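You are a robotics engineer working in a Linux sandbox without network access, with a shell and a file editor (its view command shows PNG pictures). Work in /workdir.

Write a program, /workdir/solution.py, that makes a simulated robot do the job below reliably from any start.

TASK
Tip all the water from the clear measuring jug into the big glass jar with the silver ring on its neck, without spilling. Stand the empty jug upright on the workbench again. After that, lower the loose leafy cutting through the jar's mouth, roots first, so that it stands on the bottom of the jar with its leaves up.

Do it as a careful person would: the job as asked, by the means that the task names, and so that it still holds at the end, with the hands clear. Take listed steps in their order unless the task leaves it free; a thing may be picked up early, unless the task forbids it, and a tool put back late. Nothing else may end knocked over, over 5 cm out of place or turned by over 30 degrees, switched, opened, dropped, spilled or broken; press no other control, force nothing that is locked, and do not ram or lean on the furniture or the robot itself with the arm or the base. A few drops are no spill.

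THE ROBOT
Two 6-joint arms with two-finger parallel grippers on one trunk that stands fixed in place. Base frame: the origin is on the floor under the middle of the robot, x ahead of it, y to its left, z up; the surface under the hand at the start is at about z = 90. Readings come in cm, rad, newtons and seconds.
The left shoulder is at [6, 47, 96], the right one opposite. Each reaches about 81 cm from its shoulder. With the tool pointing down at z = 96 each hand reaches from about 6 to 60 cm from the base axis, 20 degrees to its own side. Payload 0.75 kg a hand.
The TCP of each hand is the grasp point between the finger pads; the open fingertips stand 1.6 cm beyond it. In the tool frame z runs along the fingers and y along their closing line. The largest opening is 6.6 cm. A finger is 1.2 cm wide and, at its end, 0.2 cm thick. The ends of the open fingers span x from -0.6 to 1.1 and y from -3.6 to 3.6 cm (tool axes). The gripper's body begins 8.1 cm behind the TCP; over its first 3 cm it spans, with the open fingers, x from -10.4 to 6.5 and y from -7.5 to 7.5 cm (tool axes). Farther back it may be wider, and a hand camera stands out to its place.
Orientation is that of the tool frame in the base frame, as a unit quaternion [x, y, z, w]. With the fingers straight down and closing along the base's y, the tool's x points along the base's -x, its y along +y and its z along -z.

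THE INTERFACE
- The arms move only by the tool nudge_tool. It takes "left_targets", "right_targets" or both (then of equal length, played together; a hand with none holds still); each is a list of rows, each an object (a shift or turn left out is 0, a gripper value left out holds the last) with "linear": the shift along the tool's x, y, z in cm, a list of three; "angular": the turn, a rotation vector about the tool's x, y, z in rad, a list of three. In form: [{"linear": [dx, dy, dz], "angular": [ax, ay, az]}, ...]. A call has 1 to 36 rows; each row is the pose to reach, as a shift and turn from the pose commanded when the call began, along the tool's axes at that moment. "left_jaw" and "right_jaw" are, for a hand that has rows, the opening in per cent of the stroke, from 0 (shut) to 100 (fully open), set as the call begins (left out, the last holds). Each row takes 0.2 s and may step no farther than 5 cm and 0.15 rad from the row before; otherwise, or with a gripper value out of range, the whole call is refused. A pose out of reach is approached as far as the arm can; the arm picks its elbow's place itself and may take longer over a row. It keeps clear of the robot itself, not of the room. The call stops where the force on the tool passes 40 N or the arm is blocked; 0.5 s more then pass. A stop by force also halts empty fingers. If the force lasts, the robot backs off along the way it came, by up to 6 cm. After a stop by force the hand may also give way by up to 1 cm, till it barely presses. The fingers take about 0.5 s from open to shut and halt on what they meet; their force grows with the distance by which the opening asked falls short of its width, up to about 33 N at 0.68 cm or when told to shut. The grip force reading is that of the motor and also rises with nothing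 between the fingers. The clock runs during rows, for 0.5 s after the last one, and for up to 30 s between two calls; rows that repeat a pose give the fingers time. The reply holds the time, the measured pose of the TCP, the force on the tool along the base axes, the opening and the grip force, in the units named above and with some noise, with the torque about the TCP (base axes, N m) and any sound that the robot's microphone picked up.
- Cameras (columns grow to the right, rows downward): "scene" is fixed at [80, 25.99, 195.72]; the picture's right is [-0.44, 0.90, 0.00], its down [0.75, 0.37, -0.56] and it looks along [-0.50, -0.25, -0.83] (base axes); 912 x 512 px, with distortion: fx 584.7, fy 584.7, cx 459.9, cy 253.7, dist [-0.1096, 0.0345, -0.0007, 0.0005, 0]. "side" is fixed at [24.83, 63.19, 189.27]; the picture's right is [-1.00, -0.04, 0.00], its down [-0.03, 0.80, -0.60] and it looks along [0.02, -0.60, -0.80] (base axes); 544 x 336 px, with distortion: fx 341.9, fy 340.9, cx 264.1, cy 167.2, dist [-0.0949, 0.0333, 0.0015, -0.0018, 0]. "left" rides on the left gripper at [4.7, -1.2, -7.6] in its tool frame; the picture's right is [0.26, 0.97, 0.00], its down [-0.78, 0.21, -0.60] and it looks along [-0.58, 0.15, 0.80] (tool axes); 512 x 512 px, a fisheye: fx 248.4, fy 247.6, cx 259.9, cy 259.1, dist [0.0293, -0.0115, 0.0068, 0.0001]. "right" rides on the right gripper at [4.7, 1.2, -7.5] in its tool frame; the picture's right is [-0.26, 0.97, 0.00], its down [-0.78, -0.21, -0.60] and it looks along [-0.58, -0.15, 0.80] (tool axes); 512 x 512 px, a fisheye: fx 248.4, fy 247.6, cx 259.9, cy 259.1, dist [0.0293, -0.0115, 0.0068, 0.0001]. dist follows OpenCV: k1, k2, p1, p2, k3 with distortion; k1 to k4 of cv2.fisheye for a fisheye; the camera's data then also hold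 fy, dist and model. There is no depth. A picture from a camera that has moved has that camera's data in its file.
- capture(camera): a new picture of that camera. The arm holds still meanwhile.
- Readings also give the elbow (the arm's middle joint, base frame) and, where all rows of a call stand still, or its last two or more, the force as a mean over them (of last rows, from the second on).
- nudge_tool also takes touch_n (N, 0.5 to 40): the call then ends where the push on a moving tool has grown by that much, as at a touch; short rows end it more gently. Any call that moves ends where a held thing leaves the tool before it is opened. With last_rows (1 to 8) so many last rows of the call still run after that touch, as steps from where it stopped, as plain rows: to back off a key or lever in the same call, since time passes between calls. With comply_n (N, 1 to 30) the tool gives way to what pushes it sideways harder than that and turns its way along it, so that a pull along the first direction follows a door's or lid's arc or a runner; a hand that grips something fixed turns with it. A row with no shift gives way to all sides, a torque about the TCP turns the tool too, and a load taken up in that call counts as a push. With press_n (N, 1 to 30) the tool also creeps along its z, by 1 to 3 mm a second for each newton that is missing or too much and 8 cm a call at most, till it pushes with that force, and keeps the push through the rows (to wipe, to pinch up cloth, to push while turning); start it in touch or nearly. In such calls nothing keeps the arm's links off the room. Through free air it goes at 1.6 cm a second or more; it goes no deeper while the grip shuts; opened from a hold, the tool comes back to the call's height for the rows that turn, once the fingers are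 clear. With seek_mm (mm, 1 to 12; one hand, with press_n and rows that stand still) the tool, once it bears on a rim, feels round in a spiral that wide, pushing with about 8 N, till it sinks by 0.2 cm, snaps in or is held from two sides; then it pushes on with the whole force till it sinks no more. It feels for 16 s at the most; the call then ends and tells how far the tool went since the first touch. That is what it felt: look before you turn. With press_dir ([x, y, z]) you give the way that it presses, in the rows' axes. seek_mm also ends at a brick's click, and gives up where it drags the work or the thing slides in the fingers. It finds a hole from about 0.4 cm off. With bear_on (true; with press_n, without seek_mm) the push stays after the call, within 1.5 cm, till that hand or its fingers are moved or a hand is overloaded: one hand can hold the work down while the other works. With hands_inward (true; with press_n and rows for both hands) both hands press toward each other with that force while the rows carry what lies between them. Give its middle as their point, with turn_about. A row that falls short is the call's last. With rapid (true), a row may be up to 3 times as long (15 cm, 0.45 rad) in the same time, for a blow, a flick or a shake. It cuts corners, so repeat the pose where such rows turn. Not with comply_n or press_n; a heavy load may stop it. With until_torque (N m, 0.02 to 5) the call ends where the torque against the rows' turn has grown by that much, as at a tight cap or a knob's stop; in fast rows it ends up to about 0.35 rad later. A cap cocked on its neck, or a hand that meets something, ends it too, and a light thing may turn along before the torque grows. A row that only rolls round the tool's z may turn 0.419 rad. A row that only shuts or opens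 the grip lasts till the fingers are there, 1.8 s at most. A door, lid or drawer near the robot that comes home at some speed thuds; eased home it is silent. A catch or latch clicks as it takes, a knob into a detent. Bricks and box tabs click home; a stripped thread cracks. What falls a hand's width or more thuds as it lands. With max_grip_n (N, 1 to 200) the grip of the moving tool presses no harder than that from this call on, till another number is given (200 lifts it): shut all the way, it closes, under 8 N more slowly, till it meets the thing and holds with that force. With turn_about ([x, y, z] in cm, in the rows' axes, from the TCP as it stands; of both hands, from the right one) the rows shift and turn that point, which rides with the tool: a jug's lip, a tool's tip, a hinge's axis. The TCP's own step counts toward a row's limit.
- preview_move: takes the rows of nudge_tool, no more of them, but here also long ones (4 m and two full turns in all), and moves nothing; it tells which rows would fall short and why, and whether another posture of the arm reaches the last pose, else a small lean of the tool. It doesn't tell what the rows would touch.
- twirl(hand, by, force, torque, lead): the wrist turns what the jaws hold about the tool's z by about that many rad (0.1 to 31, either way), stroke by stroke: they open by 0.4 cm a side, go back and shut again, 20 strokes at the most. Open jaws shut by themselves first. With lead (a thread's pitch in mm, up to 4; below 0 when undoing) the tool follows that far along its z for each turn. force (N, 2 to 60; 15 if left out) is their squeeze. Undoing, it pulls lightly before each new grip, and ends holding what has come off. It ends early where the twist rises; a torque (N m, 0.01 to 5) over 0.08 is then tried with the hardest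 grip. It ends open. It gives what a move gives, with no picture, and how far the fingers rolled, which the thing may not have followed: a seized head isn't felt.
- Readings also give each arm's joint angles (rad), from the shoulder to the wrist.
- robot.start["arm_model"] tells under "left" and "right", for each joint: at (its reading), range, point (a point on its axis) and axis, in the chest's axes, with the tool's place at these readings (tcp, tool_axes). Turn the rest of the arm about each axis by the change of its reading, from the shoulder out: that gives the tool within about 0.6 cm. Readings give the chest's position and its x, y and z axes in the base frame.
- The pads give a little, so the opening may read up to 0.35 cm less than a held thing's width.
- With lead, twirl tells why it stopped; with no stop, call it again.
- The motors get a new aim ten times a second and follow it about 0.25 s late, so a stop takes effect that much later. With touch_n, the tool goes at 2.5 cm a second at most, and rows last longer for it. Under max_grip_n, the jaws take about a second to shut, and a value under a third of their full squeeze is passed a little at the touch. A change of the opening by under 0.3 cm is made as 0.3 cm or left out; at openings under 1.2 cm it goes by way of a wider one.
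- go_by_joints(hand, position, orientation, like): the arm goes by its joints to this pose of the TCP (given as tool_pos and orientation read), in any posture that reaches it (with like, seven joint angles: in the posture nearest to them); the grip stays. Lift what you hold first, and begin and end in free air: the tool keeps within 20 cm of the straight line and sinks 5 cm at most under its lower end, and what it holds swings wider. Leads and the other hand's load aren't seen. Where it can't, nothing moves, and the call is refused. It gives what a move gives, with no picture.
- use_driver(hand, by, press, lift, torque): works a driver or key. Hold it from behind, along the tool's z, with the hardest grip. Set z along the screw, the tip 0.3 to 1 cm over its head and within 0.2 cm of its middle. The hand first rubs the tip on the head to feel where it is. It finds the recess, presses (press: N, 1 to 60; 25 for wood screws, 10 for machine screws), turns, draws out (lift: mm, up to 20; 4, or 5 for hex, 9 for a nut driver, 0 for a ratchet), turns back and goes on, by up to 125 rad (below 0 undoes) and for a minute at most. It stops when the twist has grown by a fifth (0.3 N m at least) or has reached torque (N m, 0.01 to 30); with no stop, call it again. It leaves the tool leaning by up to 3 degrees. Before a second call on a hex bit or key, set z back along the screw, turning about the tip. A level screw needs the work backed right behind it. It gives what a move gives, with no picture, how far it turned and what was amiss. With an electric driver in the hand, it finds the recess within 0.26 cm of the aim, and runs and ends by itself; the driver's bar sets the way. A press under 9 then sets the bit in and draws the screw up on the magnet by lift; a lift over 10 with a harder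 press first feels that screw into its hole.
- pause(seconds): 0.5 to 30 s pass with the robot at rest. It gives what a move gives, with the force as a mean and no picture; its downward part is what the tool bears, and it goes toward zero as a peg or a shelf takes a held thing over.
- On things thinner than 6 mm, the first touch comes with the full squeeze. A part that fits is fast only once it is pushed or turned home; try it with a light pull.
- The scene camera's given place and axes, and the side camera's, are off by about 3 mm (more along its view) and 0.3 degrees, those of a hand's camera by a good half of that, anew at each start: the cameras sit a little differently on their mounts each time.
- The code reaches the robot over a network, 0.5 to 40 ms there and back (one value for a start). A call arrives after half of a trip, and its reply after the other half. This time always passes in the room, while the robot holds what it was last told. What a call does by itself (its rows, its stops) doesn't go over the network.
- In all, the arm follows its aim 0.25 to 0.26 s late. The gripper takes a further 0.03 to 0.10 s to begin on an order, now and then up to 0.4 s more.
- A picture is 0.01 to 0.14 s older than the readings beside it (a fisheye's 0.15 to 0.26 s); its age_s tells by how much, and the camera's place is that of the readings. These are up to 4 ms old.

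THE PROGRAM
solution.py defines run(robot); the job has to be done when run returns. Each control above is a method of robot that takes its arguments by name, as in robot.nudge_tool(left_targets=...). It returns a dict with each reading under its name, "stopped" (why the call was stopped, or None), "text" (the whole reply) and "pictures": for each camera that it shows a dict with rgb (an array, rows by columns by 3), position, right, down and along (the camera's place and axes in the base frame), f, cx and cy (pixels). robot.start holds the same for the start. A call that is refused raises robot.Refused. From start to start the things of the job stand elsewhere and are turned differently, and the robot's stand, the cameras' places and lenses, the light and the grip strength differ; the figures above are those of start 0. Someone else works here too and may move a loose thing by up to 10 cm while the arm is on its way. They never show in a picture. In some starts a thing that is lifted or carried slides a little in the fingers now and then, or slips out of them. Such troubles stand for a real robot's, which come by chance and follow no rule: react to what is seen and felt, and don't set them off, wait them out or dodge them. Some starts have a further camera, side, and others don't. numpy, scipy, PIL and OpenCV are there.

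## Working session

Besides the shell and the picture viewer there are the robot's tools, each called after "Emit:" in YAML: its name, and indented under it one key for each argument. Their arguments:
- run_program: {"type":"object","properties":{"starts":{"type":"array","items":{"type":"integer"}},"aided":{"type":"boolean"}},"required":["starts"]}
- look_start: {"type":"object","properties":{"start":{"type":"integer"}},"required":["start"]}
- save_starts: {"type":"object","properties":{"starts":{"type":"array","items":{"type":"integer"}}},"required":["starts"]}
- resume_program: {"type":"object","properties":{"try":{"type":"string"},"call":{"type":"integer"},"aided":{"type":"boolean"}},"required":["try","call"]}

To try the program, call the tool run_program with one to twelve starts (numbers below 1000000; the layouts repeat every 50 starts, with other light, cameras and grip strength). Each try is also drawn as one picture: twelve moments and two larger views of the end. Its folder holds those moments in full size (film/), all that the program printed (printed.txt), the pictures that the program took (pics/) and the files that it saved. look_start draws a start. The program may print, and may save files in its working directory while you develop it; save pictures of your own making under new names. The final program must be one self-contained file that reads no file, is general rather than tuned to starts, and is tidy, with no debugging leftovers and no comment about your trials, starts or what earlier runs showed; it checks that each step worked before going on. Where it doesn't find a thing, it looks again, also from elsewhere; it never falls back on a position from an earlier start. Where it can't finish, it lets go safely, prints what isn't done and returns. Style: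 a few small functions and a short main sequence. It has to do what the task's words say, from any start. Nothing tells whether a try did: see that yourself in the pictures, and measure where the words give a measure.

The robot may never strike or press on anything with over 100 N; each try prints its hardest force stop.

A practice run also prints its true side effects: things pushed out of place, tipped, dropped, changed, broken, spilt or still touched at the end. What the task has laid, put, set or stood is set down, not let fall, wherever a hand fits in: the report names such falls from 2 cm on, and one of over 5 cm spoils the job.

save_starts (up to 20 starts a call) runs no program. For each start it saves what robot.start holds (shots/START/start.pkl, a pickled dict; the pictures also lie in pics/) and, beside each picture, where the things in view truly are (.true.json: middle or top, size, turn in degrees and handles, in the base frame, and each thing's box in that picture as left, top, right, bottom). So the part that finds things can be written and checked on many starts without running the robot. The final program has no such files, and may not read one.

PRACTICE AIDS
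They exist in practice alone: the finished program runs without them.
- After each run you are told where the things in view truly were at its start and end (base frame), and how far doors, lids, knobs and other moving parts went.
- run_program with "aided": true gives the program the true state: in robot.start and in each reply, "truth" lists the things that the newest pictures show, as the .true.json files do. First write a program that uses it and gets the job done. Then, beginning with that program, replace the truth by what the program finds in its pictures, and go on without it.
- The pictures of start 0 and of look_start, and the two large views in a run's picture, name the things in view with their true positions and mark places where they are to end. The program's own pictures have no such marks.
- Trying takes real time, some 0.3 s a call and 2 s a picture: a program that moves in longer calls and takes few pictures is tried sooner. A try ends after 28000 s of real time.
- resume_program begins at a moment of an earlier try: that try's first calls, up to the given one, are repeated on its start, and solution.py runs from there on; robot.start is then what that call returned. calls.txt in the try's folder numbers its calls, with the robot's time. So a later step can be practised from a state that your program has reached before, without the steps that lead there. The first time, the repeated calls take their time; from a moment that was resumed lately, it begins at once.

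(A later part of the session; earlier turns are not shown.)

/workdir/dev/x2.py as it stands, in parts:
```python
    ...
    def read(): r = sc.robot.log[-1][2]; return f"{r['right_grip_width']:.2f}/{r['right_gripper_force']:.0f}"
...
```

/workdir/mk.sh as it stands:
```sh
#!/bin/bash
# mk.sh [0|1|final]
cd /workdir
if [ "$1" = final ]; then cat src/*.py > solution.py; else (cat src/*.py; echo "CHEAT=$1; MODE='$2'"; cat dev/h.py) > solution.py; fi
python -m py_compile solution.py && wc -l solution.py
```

```bash
cd /workdir && grep -H "moved.*pothos" runs/0[34]*_start*/log.txt | awk '{print}' | python3 -c "
import sys,re
for l in sys.stdin:
    m=re.search(r'-> \[([^\]]*)\] (\S+) tilt (\d+)',l)
    z=float(m.group(1).split(',')[2])
    if z>105.2 or int(m.group(3))>8: print(l.strip()[:170])
"; ls -d runs/0[34]*_start* | wc -l; tail -22 runs/044_start175/log.txt | cut -c1-250
```

```text
runs/040_start129/log.txt:  !! moved 324 pothos cutting [56.2, -2.9, 98.3] 129.0 -> [56.8, -3.4, 97.9] 132.0 tilt 75
runs/041_start157/log.txt:  !! moved 53 pothos cutting [30.9, -27.0, 107.1] 78.0 -> [29.9, -26.6, 107.0] 79.0 tilt 12
runs/041_start157/log.txt:  !! moved 54 pothos cutting [29.9, -26.6, 107.0] 79.0 -> [26.8, -35.8, 103.0] 44.0 tilt 15
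runs/042_start158/log.txt:  !! moved 61 pothos cutting [22.5, -35.2, 92.9] 149.0 -> [22.2, -35.1, 92.6] 152.0 tilt 93
runs/042_start162/log.txt:  !! moved 84 pothos cutting [38.5, -28.1, 104.1] -77.0 -> [38.5, -28.6, 104.3] -78.0 tilt 9
runs/042_start162/log.txt:  !! moved 85 pothos cutting [38.5, -28.6, 104.3] -78.0 -> [38.6, -29.1, 104.4] -79.0 tilt 10
runs/042_start162/log.txt:  !! moved 90 pothos cutting [38.6, -29.1, 104.4] -79.0 -> [38.9, -29.0, 104.4] -81.0 tilt 9
runs/042_start168/log.txt:  !! moved 67 pothos cutting [33.3, -17.6, 105.3] -106.0 -> [34.8, -17.5, 105.6] -106.0 tilt 4
runs/042_start168/log.txt:  !! moved 68 pothos cutting [34.8, -17.5, 105.6] -106.0 -> [33.7, -17.4, 105.9] -106.0 tilt 11
runs/042_start168/log.txt:  !! moved 69 pothos cutting [33.7, -17.4, 105.9] -106.0 -> [33.9, -17.9, 105.9] -105.0 tilt 9
runs/042_start168/log.txt:  !! moved 70 pothos cutting [33.9, -17.9, 105.9] -105.0 -> [35.1, -18.9, 105.5] -105.0 tilt 2
runs/042_start168/log.txt:  !! moved 71 pothos cutting [35.1, -18.9, 105.5] -105.0 -> [35.6, -20.3, 106.0] -105.0 tilt 4
runs/042_start168/log.txt:  !! moved 72 pothos cutting [35.6, -20.3, 106.0] -105.0 -> [34.8, -21.3, 106.1] -104.0 tilt 3
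runs/042_start168/log.txt:  !! moved 73 pothos cutting [34.8, -21.3, 106.1] -104.0 -> [33.5, -22.5, 106.1] -104.0 tilt 7
runs/042_start168/log.txt:  !! moved 74 pothos cutting [33.5, -22.5, 106.1] -104.0 -> [33.5, -23.9, 106.7] -102.0 tilt 5
runs/042_start168/log.txt:  !! moved 75 pothos cutting [33.5, -23.9, 106.7] -102.0 -> [33.8, -24.1, 106.6] -101.0 tilt 3
runs/042_start168/log.txt:  !! moved 79 pothos cutting [34.3, -24.3, 106.5] -101.0 -> [32.3, -24.2, 106.7] -95.0 tilt 7
runs/042_start168/log.txt:  !! moved 80 pothos cutting [32.3, -24.2, 106.7] -95.0 -> [9.6, -12.4, 86.1] -107.0 tilt 68
runs/044_start175/log.txt:  !! moved 233 pothos cutting [34.7, -4.4, 104.3] 101.0 -> [36.4, -4.6, 106.5] 99.0 tilt 13
93
17 n141 t217 plant>survey jar/s:1.00*1.0 jar/r:0.84*1.0 cut/s:1.00*1.0 cut/r:1.00*0.9 ev 3.4 | err [-0.2  -0.06 -0.   -0.4 ] jar [-0.11 -0.48] b [-0.5  0.1 -0.  -0.8 -0.7 -0.7]
  plan cutting 0.54 ('right', array([-0.43,  0.29, 21.21]), 12, 111)
18 n148 t243 plant>fetch>grip jar/s:1.00*1.0 cut/s:1.00*1.0 cut/r:1.00*0.7 ev 2.8 | err [0.28 0.08 0.02 0.1 ] jar [-0.03 -0.28] b [ 0.4 -0.3  0.1  0.5  1.7 -1.1]
19 n154 t251 plant>fetch>grip jar/s:1.00*1.0 cut/s:1.00*1.0 cut/r:1.00*0.6 ev 2.6 | err [0.32 0.08 0.01 0.32] jar [-0.03 -0.24] b [ 0.4 -0.2  0.1  0.4  1.8 -0.9]
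20 n159 t258 plant>fetch>grip jar/s:1.00*1.0 cut/s:1.00*1.0 cut/r:1.00*0.6 ev 2.6 | err [0.33 0.05 0.01 0.15] jar [-0.   -0.24] b [ 0.4 -0.2  0.1  0.4  1.7 -0.8]
21 n165 t266 plant>fetch>grip jar/s:1.00*1.0 jar/l:0.00*0.1 cut/s:1.00*1.0 cut/r:1.00*0.6 ev 2.5 | err [0.34 0.05 0.01 0.04] jar [-0.02 -0.23] b [ 0.4 -0.2  0.1  0.4  1.7 -0.6]
22 n172 t276 plant>fetch jar/s:1.00*1.0 jar/l:0.00*0.1 cut/s:0.98*0.9 cut/r:0.97*0.4 ev 2.1 | tilt 7 true [ -3.16 -25.87   5.5 ] err [0.23 2.01 0.01] was [ 0.48  2.78 -0.18] rot [ 1. -3.  2.] w 0.16 b [ 0.4  0.2  0.1 -1.1  1.2  1.9]
  plan cutting 0.95 ('right', array([-0.35, -0.05, 21.19]), 11, 102)
23 n178 t288 plant>fetch jar/s:1.00*1.0 jar/l:0.98*1.0 cut/s:0.98*0.9 cut/l:0.64*0.6 cut/r:0.96*0.4 ev 2.6 | tilt 7 true [ -3.12 -25.88   5.7 ] err [ 0.05  0.58 -0.08] was [0.14 1.45 0.09] rot [ 0. -1.  0.] w 0.16 b [ 0.5  0.1  0.1 -0.7  1.3  0.2]
24 n183 t293 plant>fetch jar/s:1.00*1.0 jar/l:0.98*1.0 cut/s:0.99*1.0 cut/l:0.76*0.8 cut/r:1.00*0.4 ev 3.2 | tilt 0 true [ -1.48 -11.27  18.7 ] err [ 0.07  0.29 -0.04] was [-0.21  0.46  0.  ] rot [-1. -0. -0.] w 0.16 b [ 0.5  0.   0.1 -0.3  1.2 -0.1]
25 n188 t298 plant>fetch jar/s:1.00*1.0 jar/l:0.89*1.0 cut/s:0.93*1.0 cut/l:0.93*0.8 cut/r:1.00*0.5 ev 3.1 | tilt 1 true [ 0.15 -0.8  19.83] err [-0.15  0.3  -0.09] was [-0.28  0.42 -0.09] rot [-0. -1. -1.] w 0.16 b [ 0.5  0.   0.1 -0.2  1.1 -0.6]
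26 n192 t300 plant jar/s:1.00*1.0 jar/l:0.96*1.0 cut/s:0.93*1.0 cut/l:0.93*0.8 cut/r:1.00*0.5 ev 3.2 | tilt 1 true [ 0.12 -0.8  19.93] err [-0.13  0.34 -0.11] was [-0.12  0.37 -0.14] rot [-0. -0. -1.] w 0.16 b [ 0.4  0.   0.1 -0.2  1.1 -0.6]
27 n199 t305 plant jar/s:0.94*1.0 jar/l:0.89*1.0 cut/s:0.92*1.0 cut/l:0.96*0.8 cut/r:1.00*0.5 ev 3.2 | tilt 1 true [ 0.07 -0.3  18.64] err [-0.11  0.21 -0.18] was [-0.09  0.22 -0.17] rot [ 0.  0. -0.] w 0.16 b [ 0.4  0.   0.1 -0.2  1.1 -0.6]
28 n206 t311 plant jar/s:0.95*1.0 jar/l:0.90*1.0 cut/s:0.90*1.0 cut/l:0.93*0.8 cut/r:1.00*0.4 ev 3.1 | tilt 1 true [-0.38 -0.47 18.31] err [ 0.07  0.33 -0.11] was [ 0.11  0.38 -0.12] rot [-1. -0. -1.] w 0.16 b [ 0.4  0.   0.1 -0.2  1.1 -0.7]
29 n212 t315 plant jar/s:1.00*1.0 jar/l:0.94*1.0 cut/s:0.90*1.0 cut/l:0.93*0.8 cut/r:1.00*0.4 ev 3.1 | tilt 1 true [-0.21 -0.48 16.45] err [ 0.06  0.28 -0.1 ] was [ 0.03  0.27 -0.09] rot [-1.  0. -1.] w 0.16 b [ 0.4  0.   0.1 -0.1  1.1 -0.7]
30 n217 t319 plant jar/s:1.00*1.0 jar/l:0.96*1.0 cut/s:0.89*1.0 cut/l:0.94*0.8 cut/r:1.00*0.5 ev 3.0 | tilt 1 true [ 0.35 -0.76 13.43] err [-0.17  0.25 -0.11] was [-0.15  0.43 -0.05] rot [ 1. -0. -1.] w 0.16 b [ 0.5 -0.1  0.1  0.1  1.1 -0.9]
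31 n222 t323 plant jar/s:1.00*1.0 jar/l:0.97*1.0 jar/r:0.75*0.3 cut/s:0.72*1.0 cut/l:0.58*0.7 cut/r:1.00*0.5 ev 2.5 | tilt 1 true [ 0.07 -0.82  7.06] err [-0.11 -0.06 -0.16] was [-0.18  0.04 -0.18] rot [ 0.  1. -0.] w 0.16 b [ 0.4 -0.2  0.1  0.5  1.1
  release cutting est z 0.31 true 0.20000000000000284 tilt 1 Fz [5.5, -3.6, -1.7, 5.1, 3.6, 5.0, 5.2, 6.8, 7.4, 6.5]
  !! moved 233 pothos cutting [34.7, -4.4, 104.3] 101.0 -> [36.4, -4.6, 106.5] 99.0 tilt 13
  !! moved 234 pothos cutting [36.4, -4.6, 106.5] 99.0 -> [35.9, -3.3, 104.4] 116.0 tilt 0
32 n244 t349 plant jar/s:1.00*1.0 jar/l:0.99*1.0 jar/r:0.59*0.8 cut/s:0.68*1.0 cut/l:0.73*1.0 cut/r:0.79*0.7 ev 2.9 | err [-0.02 -0.02 -0.25 -0.21] jar [-0.   -0.03] b [-0.1  0.5  0.1 -0.9  0.4  1.7] [ 0.5 -0.5  0.2  1.5  1.6  0.6]
end 246 t 360.4 real 1018 [([37.5, 16.5, 97.2], 93.0, 0), ([31.9, 0.2, 98.7], 176.0, 0), ([35.9, -3.3, 104.4], 116.0, 0)]
```

View /workdir/runs/044_start175/film.png

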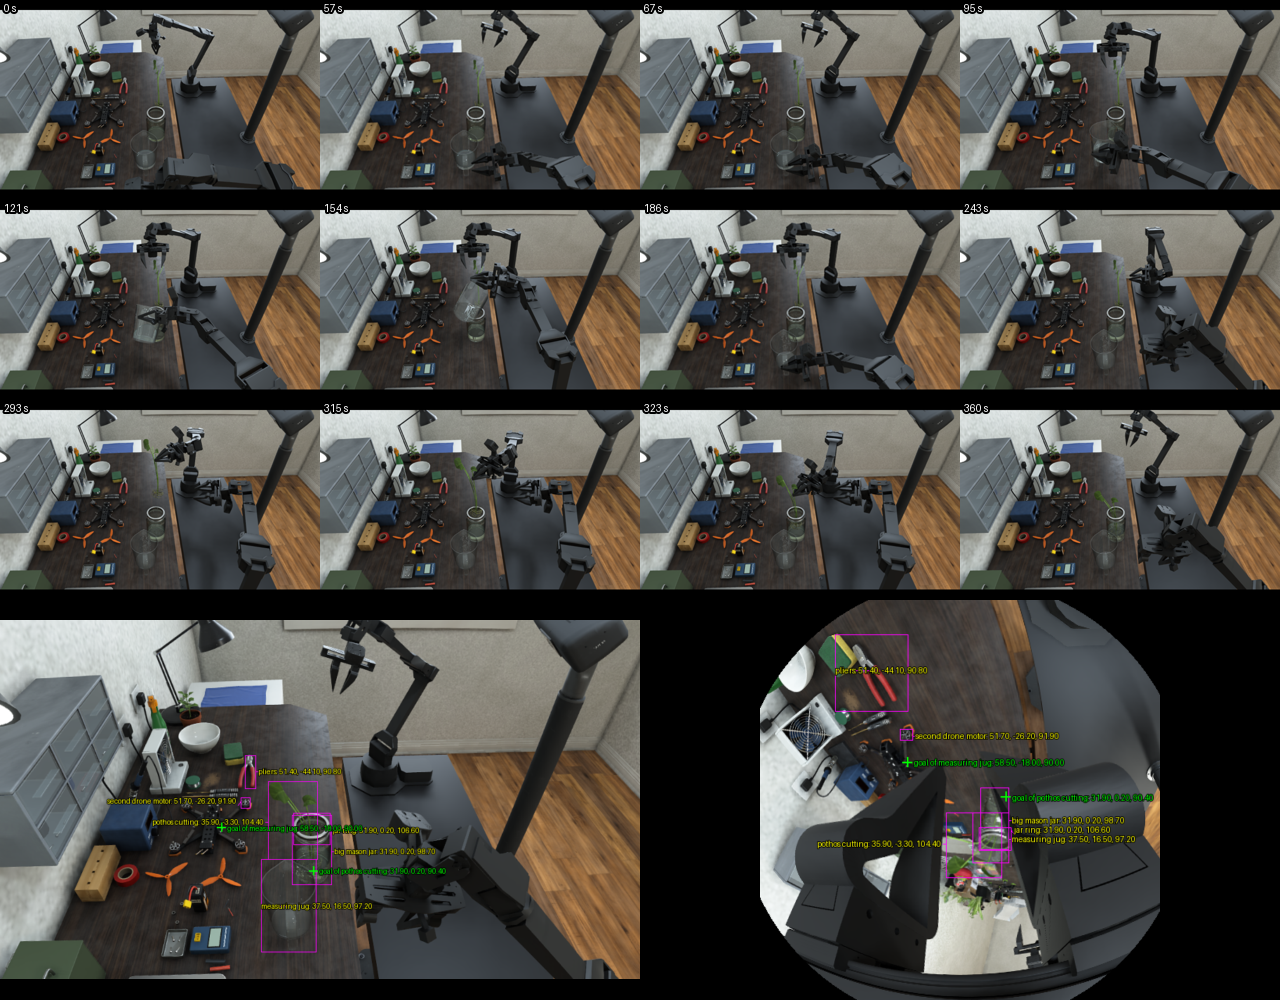

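```bash
cd /workdir && cp -r src src_v11 && ./mk.sh final && (python -m pyflakes solution.py 2>&1 | head; awk 'length>120' solution.py | head; grep -n -i "truth\|open(\|pickle\|debug\|start [0-9]\|trial\|TODO\|print(" solution.py; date)
```

```text
1242 solution.py
python3.13: No module named pyflakes
1218:        print(f"{step.__name__.replace('_', ' ')}: {trouble}")
1242:        print("Not done:", ", ".join(step.__name__.replace("_", " ") for step in steps))
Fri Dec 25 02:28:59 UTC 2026
```

```bash
cd /workdir && python - <<'E'
import ast,collections
src=open('solution.py').read(); t=ast.parse(src)
names=collections.Counter()
for n in ast.walk(t):
    if isinstance(n,ast.Name): names[n.id]+= isinstance(n.ctx,ast.Load)
    if isinstance(n,ast.Attribute): names[n.attr]+= isinstance(n.ctx,ast.Load)
defs=[n.name for n in ast.walk(t) if isinstance(n,(ast.FunctionDef,ast.ClassDef))]
print('unused defs',[d for d in defs if not names[d] and not d.startswith('__')])
top=[x.id for n in t.body if isinstance(n,ast.Assign) for tg in n.targets for x in ast.walk(tg) if isinstance(x,ast.Name)]
print('unused consts',[d for d in top if not names[d]])
imps=[a.asname or a.name for n in t.body if isinstance(n,(ast.Import,ast.ImportFrom)) for a in n.names]
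print('unused imports',[d for d in imps if not names[d]])
attrs={n.attr for n in ast.walk(t) if isinstance(n,ast.Attribute) and isinstance(n.ctx,ast.Store)}
print('unread attrs',[a for a in attrs if not names[a]])
fl=sorted(((n.end_lineno-n.lineno+1,n.name) for n in ast.walk(t) if isinstance(n,ast.FunctionDef)),reverse=True)[:8]
print(fl)
for f in ast.walk(t):
    if isinstance(f,ast.FunctionDef):
        used={n.id for n in ast.walk(f) if isinstance(n,ast.Name) and isinstance(n.ctx,ast.Load)}
        un=[a.arg for a in f.args.args if a.arg not in used and a.arg!='self']
        st=[n.id for n in ast.walk(f) if isinstance(n,ast.Name) and isinstance(n.ctx,ast.Store) and n.id not in used and n.id!='_']
        if un or st: print(f.name,un,st)
E
```

```text
unused defs []
unused consts []
unused imports ['least_squares']
unread attrs []
[(26, 'fetch'), (24, 'lookout'), (24, 'best_plan'), (21, 'match'), (19, 'route'), (19, 'fit'), (18, '__init__'), (17, 'grip')]
```

Emit:
run_program:
  starts: [40,41,42,43,44,45,46,47,48,49]

```text
start 40: the program ran to its end; ended at 366 s after 247 calls; force stops 0; side effects: none; picture: runs/045_start40/film.png
truly, at the start (base frame, cm): measuring jug middle [35.9, 24.1, 97.2], turned 12.0 degrees; big mason jar middle [37.1, 2.5, 98.7], turned -79.0 degrees; workbench top top [58.5, -18.0, 90.0], turned -90.0 degrees; pothos cutting middle [39.4, -21.2, 103.9], turned -107.0 degrees; mason jar top [37.1, 2.5, 90.4], turned -79.0 degrees; bottle opener middle [35.5, 60.4, 90.6], turned -146.0 degrees; key ring middle [38.7, 62.5, 90.3], turned to -0.5 degrees (shut -5.0, open 150.0); pliers middle [51.4, -44.1, 90.8], turned -90.0 degrees; case clip middle [47.8, 62.1, 91.3], turned to -0.0 degrees (shut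 0.0, open 90.0); kitchen scale tare button middle [53.9, 31.5, 91.9], slid to -0.0 (shut 0.0, open 0.2); sponge middle [58.0, -53.5, 91.6]; 9 mm heat-shrink tube middle [56.2, 57.9, 90.6], turned -90.0 degrees; 9 mm heat-shrink tube middle [56.1, 58.9, 90.6], turned -90.0 degrees; second drone motor middle [51.7, -26.2, 91.9], turned to -0.0 degrees (shut 0.0, open 360.0); 9 mm heat-shrink tube middle [56.1, 59.9, 90.6], turned -90.0 degrees; 9 mm heat-shrink tube middle [56.2, 60.9, 90.6], turned -90.0 degrees
truly, at the end (base frame, cm): measuring jug middle [36.1, 23.7, 97.2], turned 10.0 degrees; big mason jar middle [37.1, 2.5, 98.7], turned -79.0 degrees; workbench top top [58.5, -18.0, 90.0], turned -90.0 degrees; pothos cutting middle [38.7, 7.3, 104.3], turned -133.0 degrees; mason jar top [37.1, 2.5, 90.4], turned -79.0 degrees; jar ring middle [37.1, 2.5, 106.6], turned -79.0 degrees; pliers middle [51.4, -44.1, 90.8], turned -90.0 degrees; bottle opener middle [35.5, 60.4, 90.6], turned -146.0 degrees; second drone motor middle [51.7, -26.2, 91.9], turned to -0.0 degrees (shut 0.0, open 360.0)
truly, parts that move: key ring turns from -5 (shut) to 150 (open) degrees: -0.5 at the start, -0.5 to -0.5 on the way, -0.5 at the end; case clip turns from 0 (shut) to 90 (open) degrees: -0 at the start, -0 to -0 on the way, -0 at the end; kitchen scale tare button slides from 0 (shut) to 2 (open) mm: -0 at the start, -0 to -0 on the way, -0 at the end; second drone motor turns from 0 (shut) to 360 (open) degrees: -0 at the start, -0 to -0 on the way, -0 at the end; second drone motor turns from 0 (shut) to 360 (open) degrees: -0 at the start, -0 to -0 on the way, -0 at the end; second drone motor turns from 0 (shut) to 360 (open) degrees: -0 at the start, -0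 to -0 on the way, -0 at the end; second drone motor turns from 0 (shut) to 360 (open) degrees: -0 at the start, -0 to -0 on the way, -0 at the end

start 41: the program ran to its end; ended at 461 s after 315 calls; force stops 0; side effects: none; picture: runs/045_start41/film.png
truly, at the start (base frame, cm): measuring jug middle [42.5, 28.1, 97.2], turned -146.0 degrees; big mason jar middle [47.8, 6.8, 98.7], turned 113.0 degrees; workbench top top [63.5, -18.0, 90.0], turned -90.0 degrees; pothos cutting middle [44.6, -13.9, 103.9], turned -106.0 degrees; mason jar top [47.8, 6.8, 90.4], turned 113.0 degrees; bottle opener middle [40.5, 60.4, 90.6], turned -146.0 degrees; pliers middle [56.4, -44.1, 90.8], turned -90.0 degrees; case clip middle [52.8, 62.1, 91.3], turned to -0.0 degrees (shut 0.0, open 90.0); kitchen scale tare button middle [58.9, 31.5, 91.9], slid to -0.0 (shut 0.0, open 0.2); second drone motor middle [56.7, -26.2, 91.9], turned to -0.0 degrees (shut 0.0, open 360.0); sponge middle [63.0, -53.5, 91.6]; 9 mm heat-shrink tube middle [61.2, 57.9, 90.6], turned -90.0 degrees; 9 mm heat-shrink tube middle [61.1, 58.9, 90.6], turned -90.0 degrees; 9 mm heat-shrink tube middle [61.1, 59.9, 90.6], turned -90.0 degrees; 9 mm heat-shrink tube middle [61.2, 60.9, 90.6], turned -90.0 degrees; 9 mm heat-shrink tube middle [61.2, 61.9, 90.6], turned -90.0 degrees
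truly, at the end (base frame, cm): measuring jug middle [42.6, 27.7, 97.2], turned -145.0 degrees; big mason jar middle [47.8, 6.8, 98.7], turned 113.0 degrees; workbench top top [63.5, -18.0, 90.0], turned -90.0 degrees; pothos cutting middle [51.9, 9.9, 104.3], turned -166.0 degrees; mason jar top [47.8, 6.8, 90.4], turned 113.0 degrees; jar ring middle [47.8, 6.8, 106.6], turned 113.0 degrees; bottle opener middle [40.5, 60.4, 90.6], turned -146.0 degrees
truly, parts that move: case clip turns from 0 (shut) to 90 (open) degrees: -0 at the start, -0 to -0 on the way, -0 at the end; kitchen scale tare button slides from 0 (shut) to 2 (open) mm: -0 at the start, -0 to -0 on the way, -0 at the end; second drone motor turns from 0 (shut) to 360 (open) degrees: -0 at the start, -0 to -0 on the way, -0 at the end; key ring turns from -5 (shut) to 150 (open) degrees: -0.5 at the start, -0.5 to -0.5 on the way, -0.5 at the end; second drone motor turns from 0 (shut) to 360 (open) degrees: -0 at the start, -0 to -0 on the way, -0 at the end; second drone motor turns from 0 (shut) to 360 (open) degrees: -0 at the start, -0 to -0 on the way, -0 at the end; second drone motor turns from 0 (shut) to 360 (open) degrees: -0 at the start, -0 to -0 on the way, -0 at the end; second drone motor turns from 0 (shut) to 360 (open) degrees: -0 at the start, -0 to -0 on the way, -0 at the end

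start 42: the program ran to its end; ended at 423 s after 287 calls; force stops 0; side effects: none; picture: runs/045_start42/film.png
truly, at the start (base frame, cm): measuring jug middle [44.5, 27.2, 97.2], turned 17.0 degrees; big mason jar middle [43.0, -4.7, 98.7], turned -24.0 degrees; workbench top top [63.5, -18.0, 90.0], turned -90.0 degrees; pothos cutting middle [33.8, -23.8, 103.9], turned -70.0 degrees; mason jar top [43.0, -4.7, 90.4], turned -24.0 degrees; bottle opener middle [40.5, 60.4, 90.6], turned -146.0 degrees; pliers middle [56.4, -44.1, 90.8], turned -90.0 degrees; case clip middle [52.8, 62.1, 91.3], turned to -0.0 degrees (shut 0.0, open 90.0); kitchen scale tare button middle [58.9, 31.5, 91.9], slid to -0.0 (shut 0.0, open 0.2); second drone motor middle [56.7, -26.2, 91.9], turned to -0.0 degrees (shut 0.0, open 360.0); sponge middle [63.0, -53.5, 91.6]; 9 mm heat-shrink tube middle [61.2, 57.9, 90.6], turned -90.0 degrees; 9 mm heat-shrink tube middle [61.1, 58.9, 90.6], turned -90.0 degrees; 9 mm heat-shrink tube middle [61.1, 59.9, 90.6], turned -90.0 degrees; 9 mm heat-shrink tube middle [61.2, 60.9, 90.6], turned -90.0 degrees; 9 mm heat-shrink tube middle [61.2, 61.9, 90.6], turned -90.0 degrees
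truly, at the end (base frame, cm): measuring jug middle [43.0, 28.9, 97.2], turned 107.0 degrees; big mason jar middle [43.0, -4.7, 98.7], turned -24.0 degrees; workbench top top [63.5, -18.0, 90.0], turned -90.0 degrees; pothos cutting middle [43.0, 0.4, 104.3], turned -108.0 degrees; mason jar top [43.0, -4.7, 90.4], turned -24.0 degrees; jar ring middle [43.0, -4.7, 106.6], turned -24.0 degrees; bottle opener middle [40.5, 60.4, 90.6], turned -146.0 degrees
truly, parts that move: case clip turns from 0 (shut) to 90 (open) degrees: -0 at the start, -0 to -0 on the way, -0 at the end; kitchen scale tare button slides from 0 (shut) to 2 (open) mm: -0 at the start, -0 to -0 on the way, -0 at the end; second drone motor turns from 0 (shut) to 360 (open) degrees: -0 at the start, -0 to -0 on the way, -0 at the end; key ring turns from -5 (shut) to 150 (open) degrees: -0.5 at the start, -0.5 to -0.5 on the way, -0.5 at the end; second drone motor turns from 0 (shut) to 360 (open) degrees: -0 at the start, -0 to -0 on the way, -0 at the end; second drone motor turns from 0 (shut) to 360 (open) degrees: -0 at the start, -0 to -0 on the way, -0 at the end; second drone motor turns from 0 (shut) to 360 (open) degrees: -0 at the start, -0 to -0 on the way, -0 at the end

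start 43: the program ran to its end; ended at 366 s after 242 calls; force stops 0; side effects: none; picture: runs/045_start43/film.png
truly, at the start (base frame, cm): measuring jug middle [35.1, 38.4, 97.2], turned -179.0 degrees; big mason jar middle [41.9, 8.3, 98.7], turned 73.0 degrees; workbench top top [58.5, -18.0, 90.0], turned -90.0 degrees; pothos cutting middle [40.7, -16.2, 103.9], turned -114.0 degrees; mason jar top [41.9, 8.3, 90.4], turned 73.0 degrees; bottle opener middle [35.5, 60.4, 90.6], turned -146.0 degrees; key ring middle [38.7, 62.5, 90.3], turned to -0.5 degrees (shut -5.0, open 150.0); pliers middle [51.4, -44.1, 90.8], turned -90.0 degrees; case clip middle [47.8, 62.1, 91.3], turned to -0.0 degrees (shut 0.0, open 90.0); kitchen scale tare button middle [53.9, 31.5, 91.9], slid to -0.0 (shut 0.0, open 0.2); sponge middle [58.0, -53.5, 91.6]; 9 mm heat-shrink tube middle [56.2, 57.9, 90.6], turned -90.0 degrees; 9 mm heat-shrink tube middle [56.1, 58.9, 90.6], turned -90.0 degrees; second drone motor middle [51.7, -26.2, 91.9], turned to -0.0 degrees (shut 0.0, open 360.0); 9 mm heat-shrink tube middle [56.1, 59.9, 90.6], turned -90.0 degrees; 9 mm heat-shrink tube middle [56.2, 60.9, 90.6], turned -90.0 degrees
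truly, at the end (base frame, cm): measuring jug middle [35.0, 38.3, 97.2], turned -177.0 degrees; big mason jar middle [41.9, 8.3, 98.7], turned 73.0 degrees; workbench top top [58.5, -18.0, 90.0], turned -90.0 degrees; pothos cutting middle [42.6, 13.4, 104.3], turned -116.0 degrees; jar ring middle [41.9, 8.3, 106.6], turned 73.0 degrees; bottle opener middle [35.5, 60.4, 90.6], turned -146.0 degrees; pliers middle [51.4, -44.1, 90.8], turned -90.0 degrees; second drone motor middle [51.7, -26.2, 91.9], turned to -0.0 degrees (shut 0.0, open 360.0)
truly, parts that move: key ring turns from -5 (shut) to 150 (open) degrees: -0.5 at the start, -0.5 to -0.5 on the way, -0.5 at the end; case clip turns from 0 (shut) to 90 (open) degrees: -0 at the start, -0 to -0 on the way, -0 at the end; kitchen scale tare button slides from 0 (shut) to 2 (open) mm: -0 at the start, -0 to -0 on the way, -0 at the end; second drone motor turns from 0 (shut) to 360 (open) degrees: -0 at the start, -0 to -0 on the way, -0 at the end; second drone motor turns from 0 (shut) to 360 (open) degrees: -0 at the start, -0 to -0 on the way, -0 at the end; second drone motor turns from 0 (shut) to 360 (open) degrees: -0 at the start, -0 to -0 on the way, -0 at the end; second drone motor turns from 0 (shut) to 360 (open) degrees: -0 at the start, -0 to -0 on the way, -0 at the end; second drone motor turns from 0 (shut) to 360 (open) degrees: -0 at the start, -0 to -0 on the way, -0 at the end

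start 44: the program ran to its end; ended at 445 s after 283 calls; force stops 0; side effects: none; picture: runs/045_start44/film.png
truly, at the start (base frame, cm): measuring jug middle [43.7, 37.0, 97.2], turned -135.0 degrees; big mason jar middle [47.4, 14.9, 98.7], turned 167.0 degrees; workbench top top [63.5, -13.0, 90.0], turned -90.0 degrees; pothos cutting middle [43.4, -18.8, 103.9], turned 175.0 degrees; mason jar top [47.4, 14.9, 90.4], turned 167.0 degrees; bottle opener middle [40.5, 65.4, 90.6], turned -146.0 degrees; pliers middle [56.4, -39.1, 90.8], turned -90.0 degrees; jar ring middle [47.4, 14.9, 106.6], turned 167.0 degrees; kitchen scale tare button middle [58.9, 36.5, 91.9], slid to -0.0 (shut 0.0, open 0.2); case clip middle [52.8, 67.1, 91.3], turned to -0.0 degrees (shut 0.0, open 90.0); 9 mm heat-shrink tube middle [58.5, 31.7, 90.4], turned -85.0 degrees; sponge middle [63.0, -48.5, 91.6]; 9 mm heat-shrink tube middle [59.7, 30.0, 90.4], turned -93.0 degrees; 9 mm heat-shrink tube middle [61.2, 62.9, 90.6], turned -90.0 degrees; 9 mm heat-shrink tube middle [61.1, 63.9, 90.6], turned -90.0 degrees; 9 mm heat-shrink tube middle [61.1, 64.9, 90.6], turned -90.0 degrees
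truly, at the end (base frame, cm): measuring jug middle [43.8, 37.0, 97.2], turned -135.0 degrees; big mason jar middle [47.4, 14.9, 98.7], turned 167.0 degrees; workbench top top [63.5, -13.0, 90.0], turned -90.0 degrees; pothos cutting middle [52.4, 14.2, 104.3], turned 150.0 degrees; jar ring middle [47.4, 14.9, 106.6], turned 167.0 degrees
truly, parts that move: kitchen scale tare button slides from 0 (shut) to 2 (open) mm: -0 at the start, -0 to -0 on the way, -0 at the end; case clip turns from 0 (shut) to 90 (open) degrees: -0 at the start, -0 to -0 on the way, -0 at the end; second drone motor turns from 0 (shut) to 360 (open) degrees: -0 at the start, -0 to -0 on the way, -0 at the end; second drone motor turns from 0 (shut) to 360 (open) degrees: -0 at the start, -0 to -0 on the way, -0 at the end; second drone motor turns from 0 (shut) to 360 (open) degrees: -0 at the start, -0 to -0 on the way, -0 at the end; second drone motor turns from 0 (shut) to 360 (open) degrees: -0 at the start, -0 to -0 on the way, -0 at the end; second drone motor turns from 0 (shut) to 360 (open) degrees: -0 at the start, -0 to -0 on the way, -0 at the end; top left parts cabinet drawer slides from 0 (shut) to 125 (open) mm: 0 at the start, 0 to 0 on the way, 0 at the end

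start 45: the program ran to its end; ended at 390 s after 246 calls; force stops 0; side effects: none; picture: runs/045_start45/film.png
truly, at the start (base frame, cm): measuring jug middle [45.4, 33.0, 97.2], turned 72.0 degrees; big mason jar middle [34.7, 9.7, 98.7], turned -80.0 degrees; workbench top top [63.5, -13.0, 90.0], turned -90.0 degrees; pothos cutting middle [40.2, -14.1, 103.9], turned 113.0 degrees; mason jar top [34.7, 9.7, 90.4], turned -80.0 degrees; bottle opener middle [40.5, 65.4, 90.6], turned -146.0 degrees; pliers middle [56.4, -39.1, 90.8], turned -90.0 degrees; jar ring middle [34.7, 9.7, 106.6], turned -80.0 degrees; kitchen scale tare button middle [58.9, 36.5, 91.9], slid to -0.0 (shut 0.0, open 0.2); case clip middle [52.8, 67.1, 91.3], turned to -0.0 degrees (shut 0.0, open 90.0); sponge middle [63.0, -48.5, 91.6]; 9 mm heat-shrink tube middle [58.5, 31.7, 90.4], turned -85.0 degrees; 9 mm heat-shrink tube middle [59.7, 30.0, 90.4], turned -93.0 degrees; 9 mm heat-shrink tube middle [61.2, 62.9, 90.6], turned -90.0 degrees; 9 mm heat-shrink tube middle [61.1, 63.9, 90.6], turned -90.0 degrees; 9 mm heat-shrink tube middle [61.1, 64.9, 90.6], turned -90.0 degrees
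truly, at the end (base frame, cm): measuring jug middle [45.0, 31.9, 97.2], turned 67.0 degrees; big mason jar middle [34.7, 9.7, 98.7], turned -80.0 degrees; workbench top top [63.5, -13.0, 90.0], turned -90.0 degrees; pothos cutting middle [39.4, 7.3, 104.3], turned 129.0 degrees; mason jar top [34.7, 9.7, 90.4], turned -80.0 degrees; jar ring middle [34.7, 9.7, 106.6], turned -80.0 degrees
truly, parts that move: kitchen scale tare button slides from 0 (shut) to 2 (open) mm: -0 at the start, -0 to -0 on the way, -0 at the end; case clip turns from 0 (shut) to 90 (open) degrees: -0 at the start, -0 to -0 on the way, -0 at the end; second drone motor turns from 0 (shut) to 360 (open) degrees: -0 at the start, -0 to -0 on the way, -0 at the end; second drone motor turns from 0 (shut) to 360 (open) degrees: -0 at the start, -0 to -0 on the way, -0 at the end; second drone motor turns from 0 (shut) to 360 (open) degrees: -0 at the start, -0 to -0 on the way, -0 at the end

start 46: the program ran to its end; ended at 436 s after 289 calls; force stops 0; side effects: none; picture: runs/045_start46/film.png
truly, at the start (base frame, cm): measuring jug middle [39.5, 14.5, 97.2], turned -143.0 degrees; big mason jar middle [35.9, -8.9, 98.7], turned 107.0 degrees; workbench top top [63.5, -23.0, 90.0], turned -90.0 degrees; pothos cutting middle [44.7, -28.3, 103.9], turned 82.0 degrees; mason jar top [35.9, -8.9, 90.4], turned 107.0 degrees; bottle opener middle [40.5, 55.4, 90.6], turned -146.0 degrees; case clip middle [52.8, 57.1, 91.3], turned to -0.0 degrees (shut 0.0, open 90.0); pliers middle [56.4, -49.1, 90.8], turned -90.0 degrees; second drone motor middle [56.7, -31.2, 91.9], turned to -0.0 degrees (shut 0.0, open 360.0); jar ring middle [35.9, -8.9,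 106.6], turned 107.0 degrees; 9 mm heat-shrink tube middle [61.2, 52.9, 90.6], turned -90.0 degrees; 9 mm heat-shrink tube middle [61.1, 53.9, 90.6], turned -90.0 degrees; 9 mm heat-shrink tube middle [61.1, 54.9, 90.6], turned -90.0 degrees; 9 mm heat-shrink tube middle [61.2, 55.9, 90.6], turned -90.0 degrees; 9 mm heat-shrink tube middle [61.2, 56.9, 90.6], turned -90.0 degrees; 9 mm heat-shrink tube middle [61.2, 57.9, 90.6], turned -90.0 degrees
truly, at the end (base frame, cm): measuring jug middle [40.8, 12.9, 97.2], turned -108.0 degrees; big mason jar middle [35.9, -8.9, 98.7], turned 107.0 degrees; workbench top top [63.5, -23.0, 90.0], turned -90.0 degrees; pothos cutting middle [40.2, -10.8, 104.3], turned 137.0 degrees; jar ring middle [35.9, -8.9, 106.6], turned 107.0 degrees; bottle opener middle [40.5, 55.4, 90.6], turned -146.0 degrees
truly, parts that move: case clip turns from 0 (shut) to 90 (open) degrees: -0 at the start, -0 to -0 on the way, -0 at the end; second drone motor turns from 0 (shut) to 360 (open) degrees: -0 at the start, -0 to -0 on the way, -0 at the end; key ring turns from -5 (shut) to 150 (open) degrees: -0.5 at the start, -0.5 to -0.5 on the way, -0.5 at the end; kitchen scale tare button slides from 0 (shut) to 2 (open) mm: -0 at the start, -0 to -0 on the way, -0 at the end; second drone motor turns from 0 (shut) to 360 (open) degrees: -0 at the start, -0 to -0 on the way, -0 at the end; second drone motor turns from 0 (shut) to 360 (open) degrees: -0 at the start, -0 to -0 on the way, -0 at the end; second drone motor turns from 0 (shut) to 360 (open) degrees: -0 at the start, -0 to -0 on the way, -0 at the end; second drone motor turns from 0 (shut) to 360 (open) degrees: -0 at the start, -0 to -0 on the way, -0 at the end

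start 47: the program ran to its end; ended at 384 s after 254 calls; force stops 0; side effects: none; picture: runs/045_start47/film.png
truly, at the start (base frame, cm): measuring jug middle [39.7, 33.8, 97.2], turned -107.0 degrees; big mason jar middle [42.4, 3.4, 98.7], turned 97.0 degrees; workbench top top [58.5, -18.0, 90.0], turned -90.0 degrees; pothos cutting middle [42.7, -16.0, 103.9], turned -87.0 degrees; mason jar top [42.4, 3.4, 90.4], turned 97.0 degrees; bottle opener middle [35.5, 60.4, 90.6], turned -146.0 degrees; key ring middle [38.7, 62.5, 90.3], turned to -0.5 degrees (shut -5.0, open 150.0); pliers middle [51.4, -44.1, 90.8], turned -90.0 degrees; kitchen scale tare button middle [53.9, 31.5, 91.9], slid to -0.0 (shut 0.0, open 0.2); sponge middle [58.0, -53.5, 91.6]; 9 mm heat-shrink tube middle [56.2, 57.9, 90.6], turned -90.0 degrees; second drone motor middle [51.7, -26.2, 91.9], turned to -0.0 degrees (shut 0.0, open 360.0); 9 mm heat-shrink tube middle [56.1, 58.9, 90.6], turned -90.0 degrees; 9 mm heat-shrink tube middle [56.1, 59.9, 90.6], turned -90.0 degrees; 9 mm heat-shrink tube middle [56.2, 60.9, 90.6], turned -90.0 degrees; 9 mm heat-shrink tube middle [56.2, 61.9, 90.6], turned -90.0 degrees
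truly, at the end (base frame, cm): measuring jug middle [40.0, 34.3, 97.2], turned -110.0 degrees; big mason jar middle [42.4, 3.4, 98.7], turned 97.0 degrees; workbench top top [58.5, -18.0, 90.0], turned -90.0 degrees; pothos cutting middle [41.5, 8.3, 104.3], turned -104.0 degrees; mason jar top [42.4, 3.4, 90.4], turned 97.0 degrees; bottle opener middle [35.5, 60.4, 90.6], turned -146.0 degrees; jar ring middle [42.4, 3.4, 106.6], turned 97.0 degrees; pliers middle [51.4, -44.1, 90.8], turned -90.0 degrees
truly, parts that move: key ring turns from -5 (shut) to 150 (open) degrees: -0.5 at the start, -0.5 to -0.5 on the way, -0.5 at the end; kitchen scale tare button slides from 0 (shut) to 2 (open) mm: -0 at the start, -0 to -0 on the way, -0 at the end; second drone motor turns from 0 (shut) to 360 (open) degrees: -0 at the start, -0 to -0 on the way, -0 at the end; second drone motor turns from 0 (shut) to 360 (open) degrees: -0 at the start, -0 to -0 on the way, -0 at the end; second drone motor turns from 0 (shut) to 360 (open) degrees: -0 at the start, -0 to -0 on the way, -0 at the end; second drone motor turns from 0 (shut) to 360 (open) degrees: -0 at the start, -0 to -0 on the way, -0 at the end; second drone motor turns from 0 (shut) to 360 (open) degrees: -0 at the start, -0 to -0 on the way, -0 at the end

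start 48: the program ran to its end; ended at 392 s after 247 calls; force stops 0; side effects: none; picture: runs/045_start48/film.png
truly, at the start (base frame, cm): measuring jug middle [39.6, 34.7, 97.2], turned -58.0 degrees; big mason jar middle [41.3, 2.9, 98.7], turned -101.0 degrees; workbench top top [58.5, -18.0, 90.0], turned -90.0 degrees; pothos cutting middle [32.4, -31.2, 103.9], turned 56.0 degrees; mason jar top [41.3, 2.9, 90.4], turned -101.0 degrees; bottle opener middle [35.5, 60.4, 90.6], turned -146.0 degrees; key ring middle [38.7, 62.5, 90.3], turned to -0.5 degrees (shut -5.0, open 150.0); pliers middle [51.4, -44.1, 90.8], turned -90.0 degrees; case clip middle [47.8, 62.1, 91.3], turned to -0.0 degrees (shut 0.0, open 90.0); 4 mm heat-shrink tube middle [50.8, 57.6, 90.7], turned -90.0 degrees; 4 mm heat-shrink tube middle [51.0, 58.1, 90.7], turned -90.0 degrees; 4 mm heat-shrink tube middle [51.1, 58.5, 90.7], turned -90.0 degrees; 4 mm heat-shrink tube middle [51.0, 58.9, 90.7], turned -90.0 degrees; 4 mm heat-shrink tube middle [51.1, 59.3, 90.7], turned -90.0 degrees; 4 mm heat-shrink tube middle [51.0, 59.7, 90.7], turned -90.0 degrees; 4 mm heat-shrink tube middle [50.9, 60.1, 90.7], turned -89.0 degrees
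truly, at the end (base frame, cm): measuring jug middle [39.6, 35.0, 97.2], turned -57.0 degrees; big mason jar middle [41.3, 2.9, 98.7], turned -101.0 degrees; workbench top top [58.5, -18.0, 90.0], turned -90.0 degrees; pothos cutting middle [44.5, -0.8, 104.3], turned 106.0 degrees; mason jar top [41.3, 2.9, 90.4], turned -101.0 degrees; jar ring middle [41.3, 2.9, 106.6], turned -101.0 degrees; pliers middle [51.4, -44.1, 90.8], turned -90.0 degrees; second drone motor middle [51.7, -26.2, 91.9], turned to -0.0 degrees (shut 0.0, open 360.0)
truly, parts that move: key ring turns from -5 (shut) to 150 (open) degrees: -0.5 at the start, -0.5 to -0.5 on the way, -0.5 at the end; case clip turns from 0 (shut) to 90 (open) degrees: -0 at the start, -0 to -0 on the way, -0 at the end; second drone motor turns from 0 (shut) to 360 (open) degrees: -0 at the start, -0 to -0 on the way, -0 at the end; kitchen scale tare button slides from 0 (shut) to 2 (open) mm: -0 at the start, -0 to -0 on the way, -0 at the end; second drone motor turns from 0 (shut) to 360 (open) degrees: -0 at the start, -0 to -0 on the way, -0 at the end; second drone motor turns from 0 (shut) to 360 (open) degrees: -0 at the start, -0 to -0 on the way, -0 at the end; second drone motor turns from 0 (shut) to 360 (open) degrees: -0 at the start, -0 to -0 on the way, -0 at the end

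start 49: the program ran to its end; ended at 567 s after 468 calls; force stops 0; side effects: none; picture: runs/045_start49/film.png
truly, at the start (base frame, cm): measuring jug middle [32.2, 22.3, 97.2], turned 154.0 degrees; big mason jar middle [35.0, 4.6, 98.7], turned 85.0 degrees; workbench top top [58.5, -18.0, 90.0], turned -90.0 degrees; pothos cutting middle [28.9, -14.8, 103.9], turned -1.0 degrees; mason jar top [35.0, 4.6, 90.4], turned 85.0 degrees; bottle opener middle [35.5, 60.4, 90.6], turned -146.0 degrees; pliers middle [51.4, -44.1, 90.8], turned -90.0 degrees; case clip middle [47.8, 62.1, 91.3], turned to -0.0 degrees (shut 0.0, open 90.0); kitchen scale tare button middle [53.9, 31.5, 91.9], slid to -0.0 (shut 0.0, open 0.2); sponge middle [58.0, -53.5, 91.6]; 9 mm heat-shrink tube middle [56.2, 57.9, 90.6], turned -90.0 degrees; 9 mm heat-shrink tube middle [56.1, 58.9, 90.6], turned -90.0 degrees; second drone motor middle [51.7, -26.2, 91.9], turned to -0.0 degrees (shut 0.0, open 360.0); 9 mm heat-shrink tube middle [56.1, 59.9, 90.6], turned -90.0 degrees; 9 mm heat-shrink tube middle [56.2, 60.9, 90.6], turned -90.0 degrees; 9 mm heat-shrink tube middle [56.2, 61.9, 90.6], turned -90.0 degrees
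truly, at the end (base frame, cm): measuring jug middle [32.0, 22.0, 97.2], turned 153.0 degrees; big mason jar middle [35.0, 4.6, 98.7], turned 85.0 degrees; workbench top top [58.5, -18.0, 90.0], turned -90.0 degrees; pothos cutting middle [33.0, 8.9, 104.3], turned -85.0 degrees; mason jar top [35.0, 4.6, 90.4], turned 85.0 degrees; jar ring middle [35.0, 4.6, 106.6], turned 85.0 degrees; bottle opener middle [35.5, 60.4, 90.6], turned -146.0 degrees; pliers middle [51.4, -44.1, 90.8], turned -90.0 degrees; second drone motor middle [51.7, -26.2, 91.9], turned to -0.0 degrees (shut 0.0, open 360.0)
truly, parts that move: case clip turns from 0 (shut) to 90 (open) degrees: -0 at the start, -0 to -0 on the way, -0 at the end; kitchen scale tare button slides from 0 (shut) to 2 (open) mm: -0 at the start, -0 to -0 on the way, -0 at the end; second drone motor turns from 0 (shut) to 360 (open) degrees: -0 at the start, -0 to -0 on the way, -0 at the end; key ring turns from -5 (shut) to 150 (open) degrees: -0.5 at the start, -0.5 to -0.5 on the way, -0.5 at the end; second drone motor turns from 0 (shut) to 360 (open) degrees: -0 at the start, -0 to -0 on the way, -0 at the end; second drone motor turns from 0 (shut) to 360 (open) degrees: -0 at the start, -0 to -0 on the way, -0 at the end; second drone motor turns from 0 (shut) to 360 (open) degrees: -0 at the start, -0 to -0 on the way, -0 at the end; second drone motor turns from 0 (shut) to 360 (open) degrees: -0 at the start, -0 to -0 on the way, -0 at the end
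```

```bash
cd /workdir && cp solution.py final_v2.py && cat dev/verify.py && python dev/verify.py 045 "{40:((36,24),(37.1,2.5)),41:((42.5,28),(47.8,6.8)),42:((43.7,28),(43,-4.7)),43:((35,38.3),(41.9,8.3)),44:((43.7,37),(47.4,14.9)),45:((45.2,32.5),(34.7,9.7)),46:((40.2,13.7),(35.9,-8.9)),47:((39.8,34),(42.4,3.4)),48:((39.6,34.8),(41.3,2.9)),49:((32.1,22.1),(35,4.6))}" pics/a.png; cat runs/045_start4*/printed.txt; wc -l runs/045_start49/calls.txt; sed -n '195,470p' runs/045_start49/calls.txt | grep -v capture | cut -c1-170 | head -170
```

```text
"""Crops of the scene camera: jug and jar before the pour, the last tilt, and the end."""
import sys,glob,json,re,numpy as np
from PIL import Image,ImageDraw
def pics(d,c): return sorted(glob.glob(f'{d}/pics/*_{c}.png'),key=lambda f:int(f.split('/')[-1].split('_')[0]))
def px(j,p):
    q=np.array([j['right'],j['down'],j['along']])@(np.array(p)-j['position']); x=q[:2]/q[2]; return x*(1+j['dist'][0]*x@x)*j['f']+[j['cx'],j['cy']]
places=eval(sys.argv[2]); rows=[]
for s,(jug,jar) in places.items():
    d=f'runs/{sys.argv[1]}_start{s}'; P=pics(d,'scene'); j=json.load(open(P[0][:-3]+'json'))
    calls=[l.split() for l in open(d+'/calls.txt') if l[0].isdigit()]
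    k=[i for i in range(1,len(calls)-1) if calls[i][3]=='pause' and calls[i-1][3]=='capture' and calls[i+1][3]!='capture'][-1]
    n=sum(c[3]=='capture' for c in calls[:k])//3
    L,R=pics(d,'left'),pics(d,'right'); last=sorted(glob.glob(d+'/film/*'))
    row=Image.new('RGB',(1500,300))
    def crop(f,p,r):
        im=Image.open(f).convert('RGB'); u=px(j,p)*im.width/912; r*=im.width/912
        return im.crop((u[0]-r,u[1]-r,u[0]+r,u[1]+r)).resize((300,300),Image.LANCZOS).point(lambda v:255*(v/255)**0.7)
    end=[f for f in last if 'left' not in f and 'right' not in f][-1]
    parts=[crop(P[1],[*jug,97],55),Image.open(R[n]).convert('RGB').crop((86,86,426,426)).resize((300,300)),crop(P[n+3],[*jug,97],55),crop(P[n+3],[*jar,99],55),crop(end,[*jar,104],75)]
    for i,im in enumerate(parts): row.paste(im,(300*i,0))
    ImageDraw.Draw(row).text((4,4),f'start {s}',fill='yellow'); rows.append(np.array(row))
Image.fromarray(np.vstack(rows)).save(sys.argv[3])
468 runs/045_start49/calls.txt
195 299.0 s nudge_tool
196 300.3 s nudge_tool
197 301.5 s nudge_tool
198 302.5 s pause
202 304.9 s nudge_tool
203 306.8 s nudge_tool
204 307.8 s pause
208 313.0 s nudge_tool
209 314.0 s pause
213 317.0 s nudge_tool
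214 318.4 s nudge_tool
215 319.8 s nudge_tool
216 320.8 s pause
220 323.2 s nudge_tool
221 324.5 s nudge_tool
222 325.9 s nudge_tool
223 326.9 s pause
227 328.9 s nudge_tool
228 330.6 s nudge_tool
229 331.6 s pause
233 336.4 s nudge_tool
234 337.4 s pause
238 340.4 s nudge_tool
239 341.7 s nudge_tool
240 343.0 s nudge_tool
241 344.0 s pause
245 346.8 s nudge_tool
246 348.3 s nudge_tool
247 349.6 s nudge_tool
248 350.6 s pause
252 353.0 s nudge_tool
253 354.5 s nudge_tool
254 355.5 s pause
258 360.4 s nudge_tool
259 361.4 s pause
263 364.4 s nudge_tool
264 365.6 s nudge_tool
265 367.1 s nudge_tool
266 368.1 s pause
270 370.6 s nudge_tool
271 372.1 s nudge_tool
272 373.4 s nudge_tool
273 374.4 s pause
277 376.8 s nudge_tool
278 378.5 s nudge_tool
279 379.5 s pause
283 384.4 s nudge_tool
284 385.4 s pause
288 388.3 s nudge_tool
289 389.8 s nudge_tool
290 391.4 s nudge_tool
291 392.4 s pause
295 394.7 s nudge_tool
296 396.0 s nudge_tool
297 397.4 s nudge_tool
298 398.4 s pause
302 400.7 s nudge_tool
303 402.2 s nudge_tool
304 403.2 s pause
308 408.2 s nudge_tool
309 409.2 s pause
313 412.1 s nudge_tool
314 413.4 s nudge_tool
315 414.8 s nudge_tool
316 415.8 s pause
320 417.9 s nudge_tool
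321 419.2 s nudge_tool
322 420.6 s nudge_tool
323 421.6 s pause
327 423.6 s nudge_tool
328 425.3 s nudge_tool
329 426.3 s pause
333 431.1 s nudge_tool
334 432.2 s pause
338 434.8 s nudge_tool
339 436.2 s nudge_tool
340 437.7 s nudge_tool
341 438.7 s pause
345 441.1 s nudge_tool
346 442.4 s nudge_tool
347 443.7 s nudge_tool
348 444.7 s pause
352 446.6 s nudge_tool
353 448.5 s nudge_tool
354 449.5 s pause
358 454.6 s nudge_tool
359 455.6 s pause
363 458.5 s nudge_tool
364 459.9 s nudge_tool
365 461.4 s nudge_tool
366 462.4 s pause
370 464.6 s nudge_tool
371 465.7 s nudge_tool
372 466.8 s nudge_tool
373 467.8 s pause
377 470.1 s nudge_tool
378 471.6 s nudge_tool
379 472.6 s pause
383 477.2 s nudge_tool
384 478.2 s pause
388 481.0 s nudge_tool
389 482.3 s nudge_tool
390 483.6 s nudge_tool
391 484.6 s pause
395 486.9 s nudge_tool
396 488.1 s nudge_tool
397 489.6 s nudge_tool
398 490.6 s pause
402 492.6 s nudge_tool
403 494.2 s nudge_tool
404 495.2 s pause
408 499.8 s nudge_tool
409 500.8 s pause
413 503.6 s nudge_tool
414 504.9 s nudge_tool
415 506.4 s nudge_tool
416 507.4 s pause
420 509.9 s nudge_tool
421 511.2 s nudge_tool
422 512.6 s nudge_tool
423 513.6 s pause
427 515.6 s nudge_tool
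428 517.4 s nudge_tool
429 518.4 s pause
433 520.9 s nudge_tool
434 521.9 s pause
438 525.1 s nudge_tool
439 526.1 s pause
443 529.2 s nudge_tool
444 530.5 s nudge_tool
445 531.6 s nudge_tool
446 532.8 s nudge_tool
447 533.9 s nudge_tool
448 535.0 s nudge_tool
449 536.1 s nudge_tool
450 537.2 s nudge_tool
451 538.4 s nudge_tool
452 539.5 s nudge_tool
453 540.6 s nudge_tool
454 543.4 s nudge_tool
455 544.5 s nudge_tool
456 545.6 s nudge_tool
457 546.8 s nudge_tool
458 547.9 s nudge_tool
459 549.0 s nudge_tool
460 550.1 s nudge_tool
461 551.4 s nudge_tool
462 552.5 s pause
466 557.2 s nudge_tool
467 560.9 s nudge_tool
468 567.2 s nudge_tool
```

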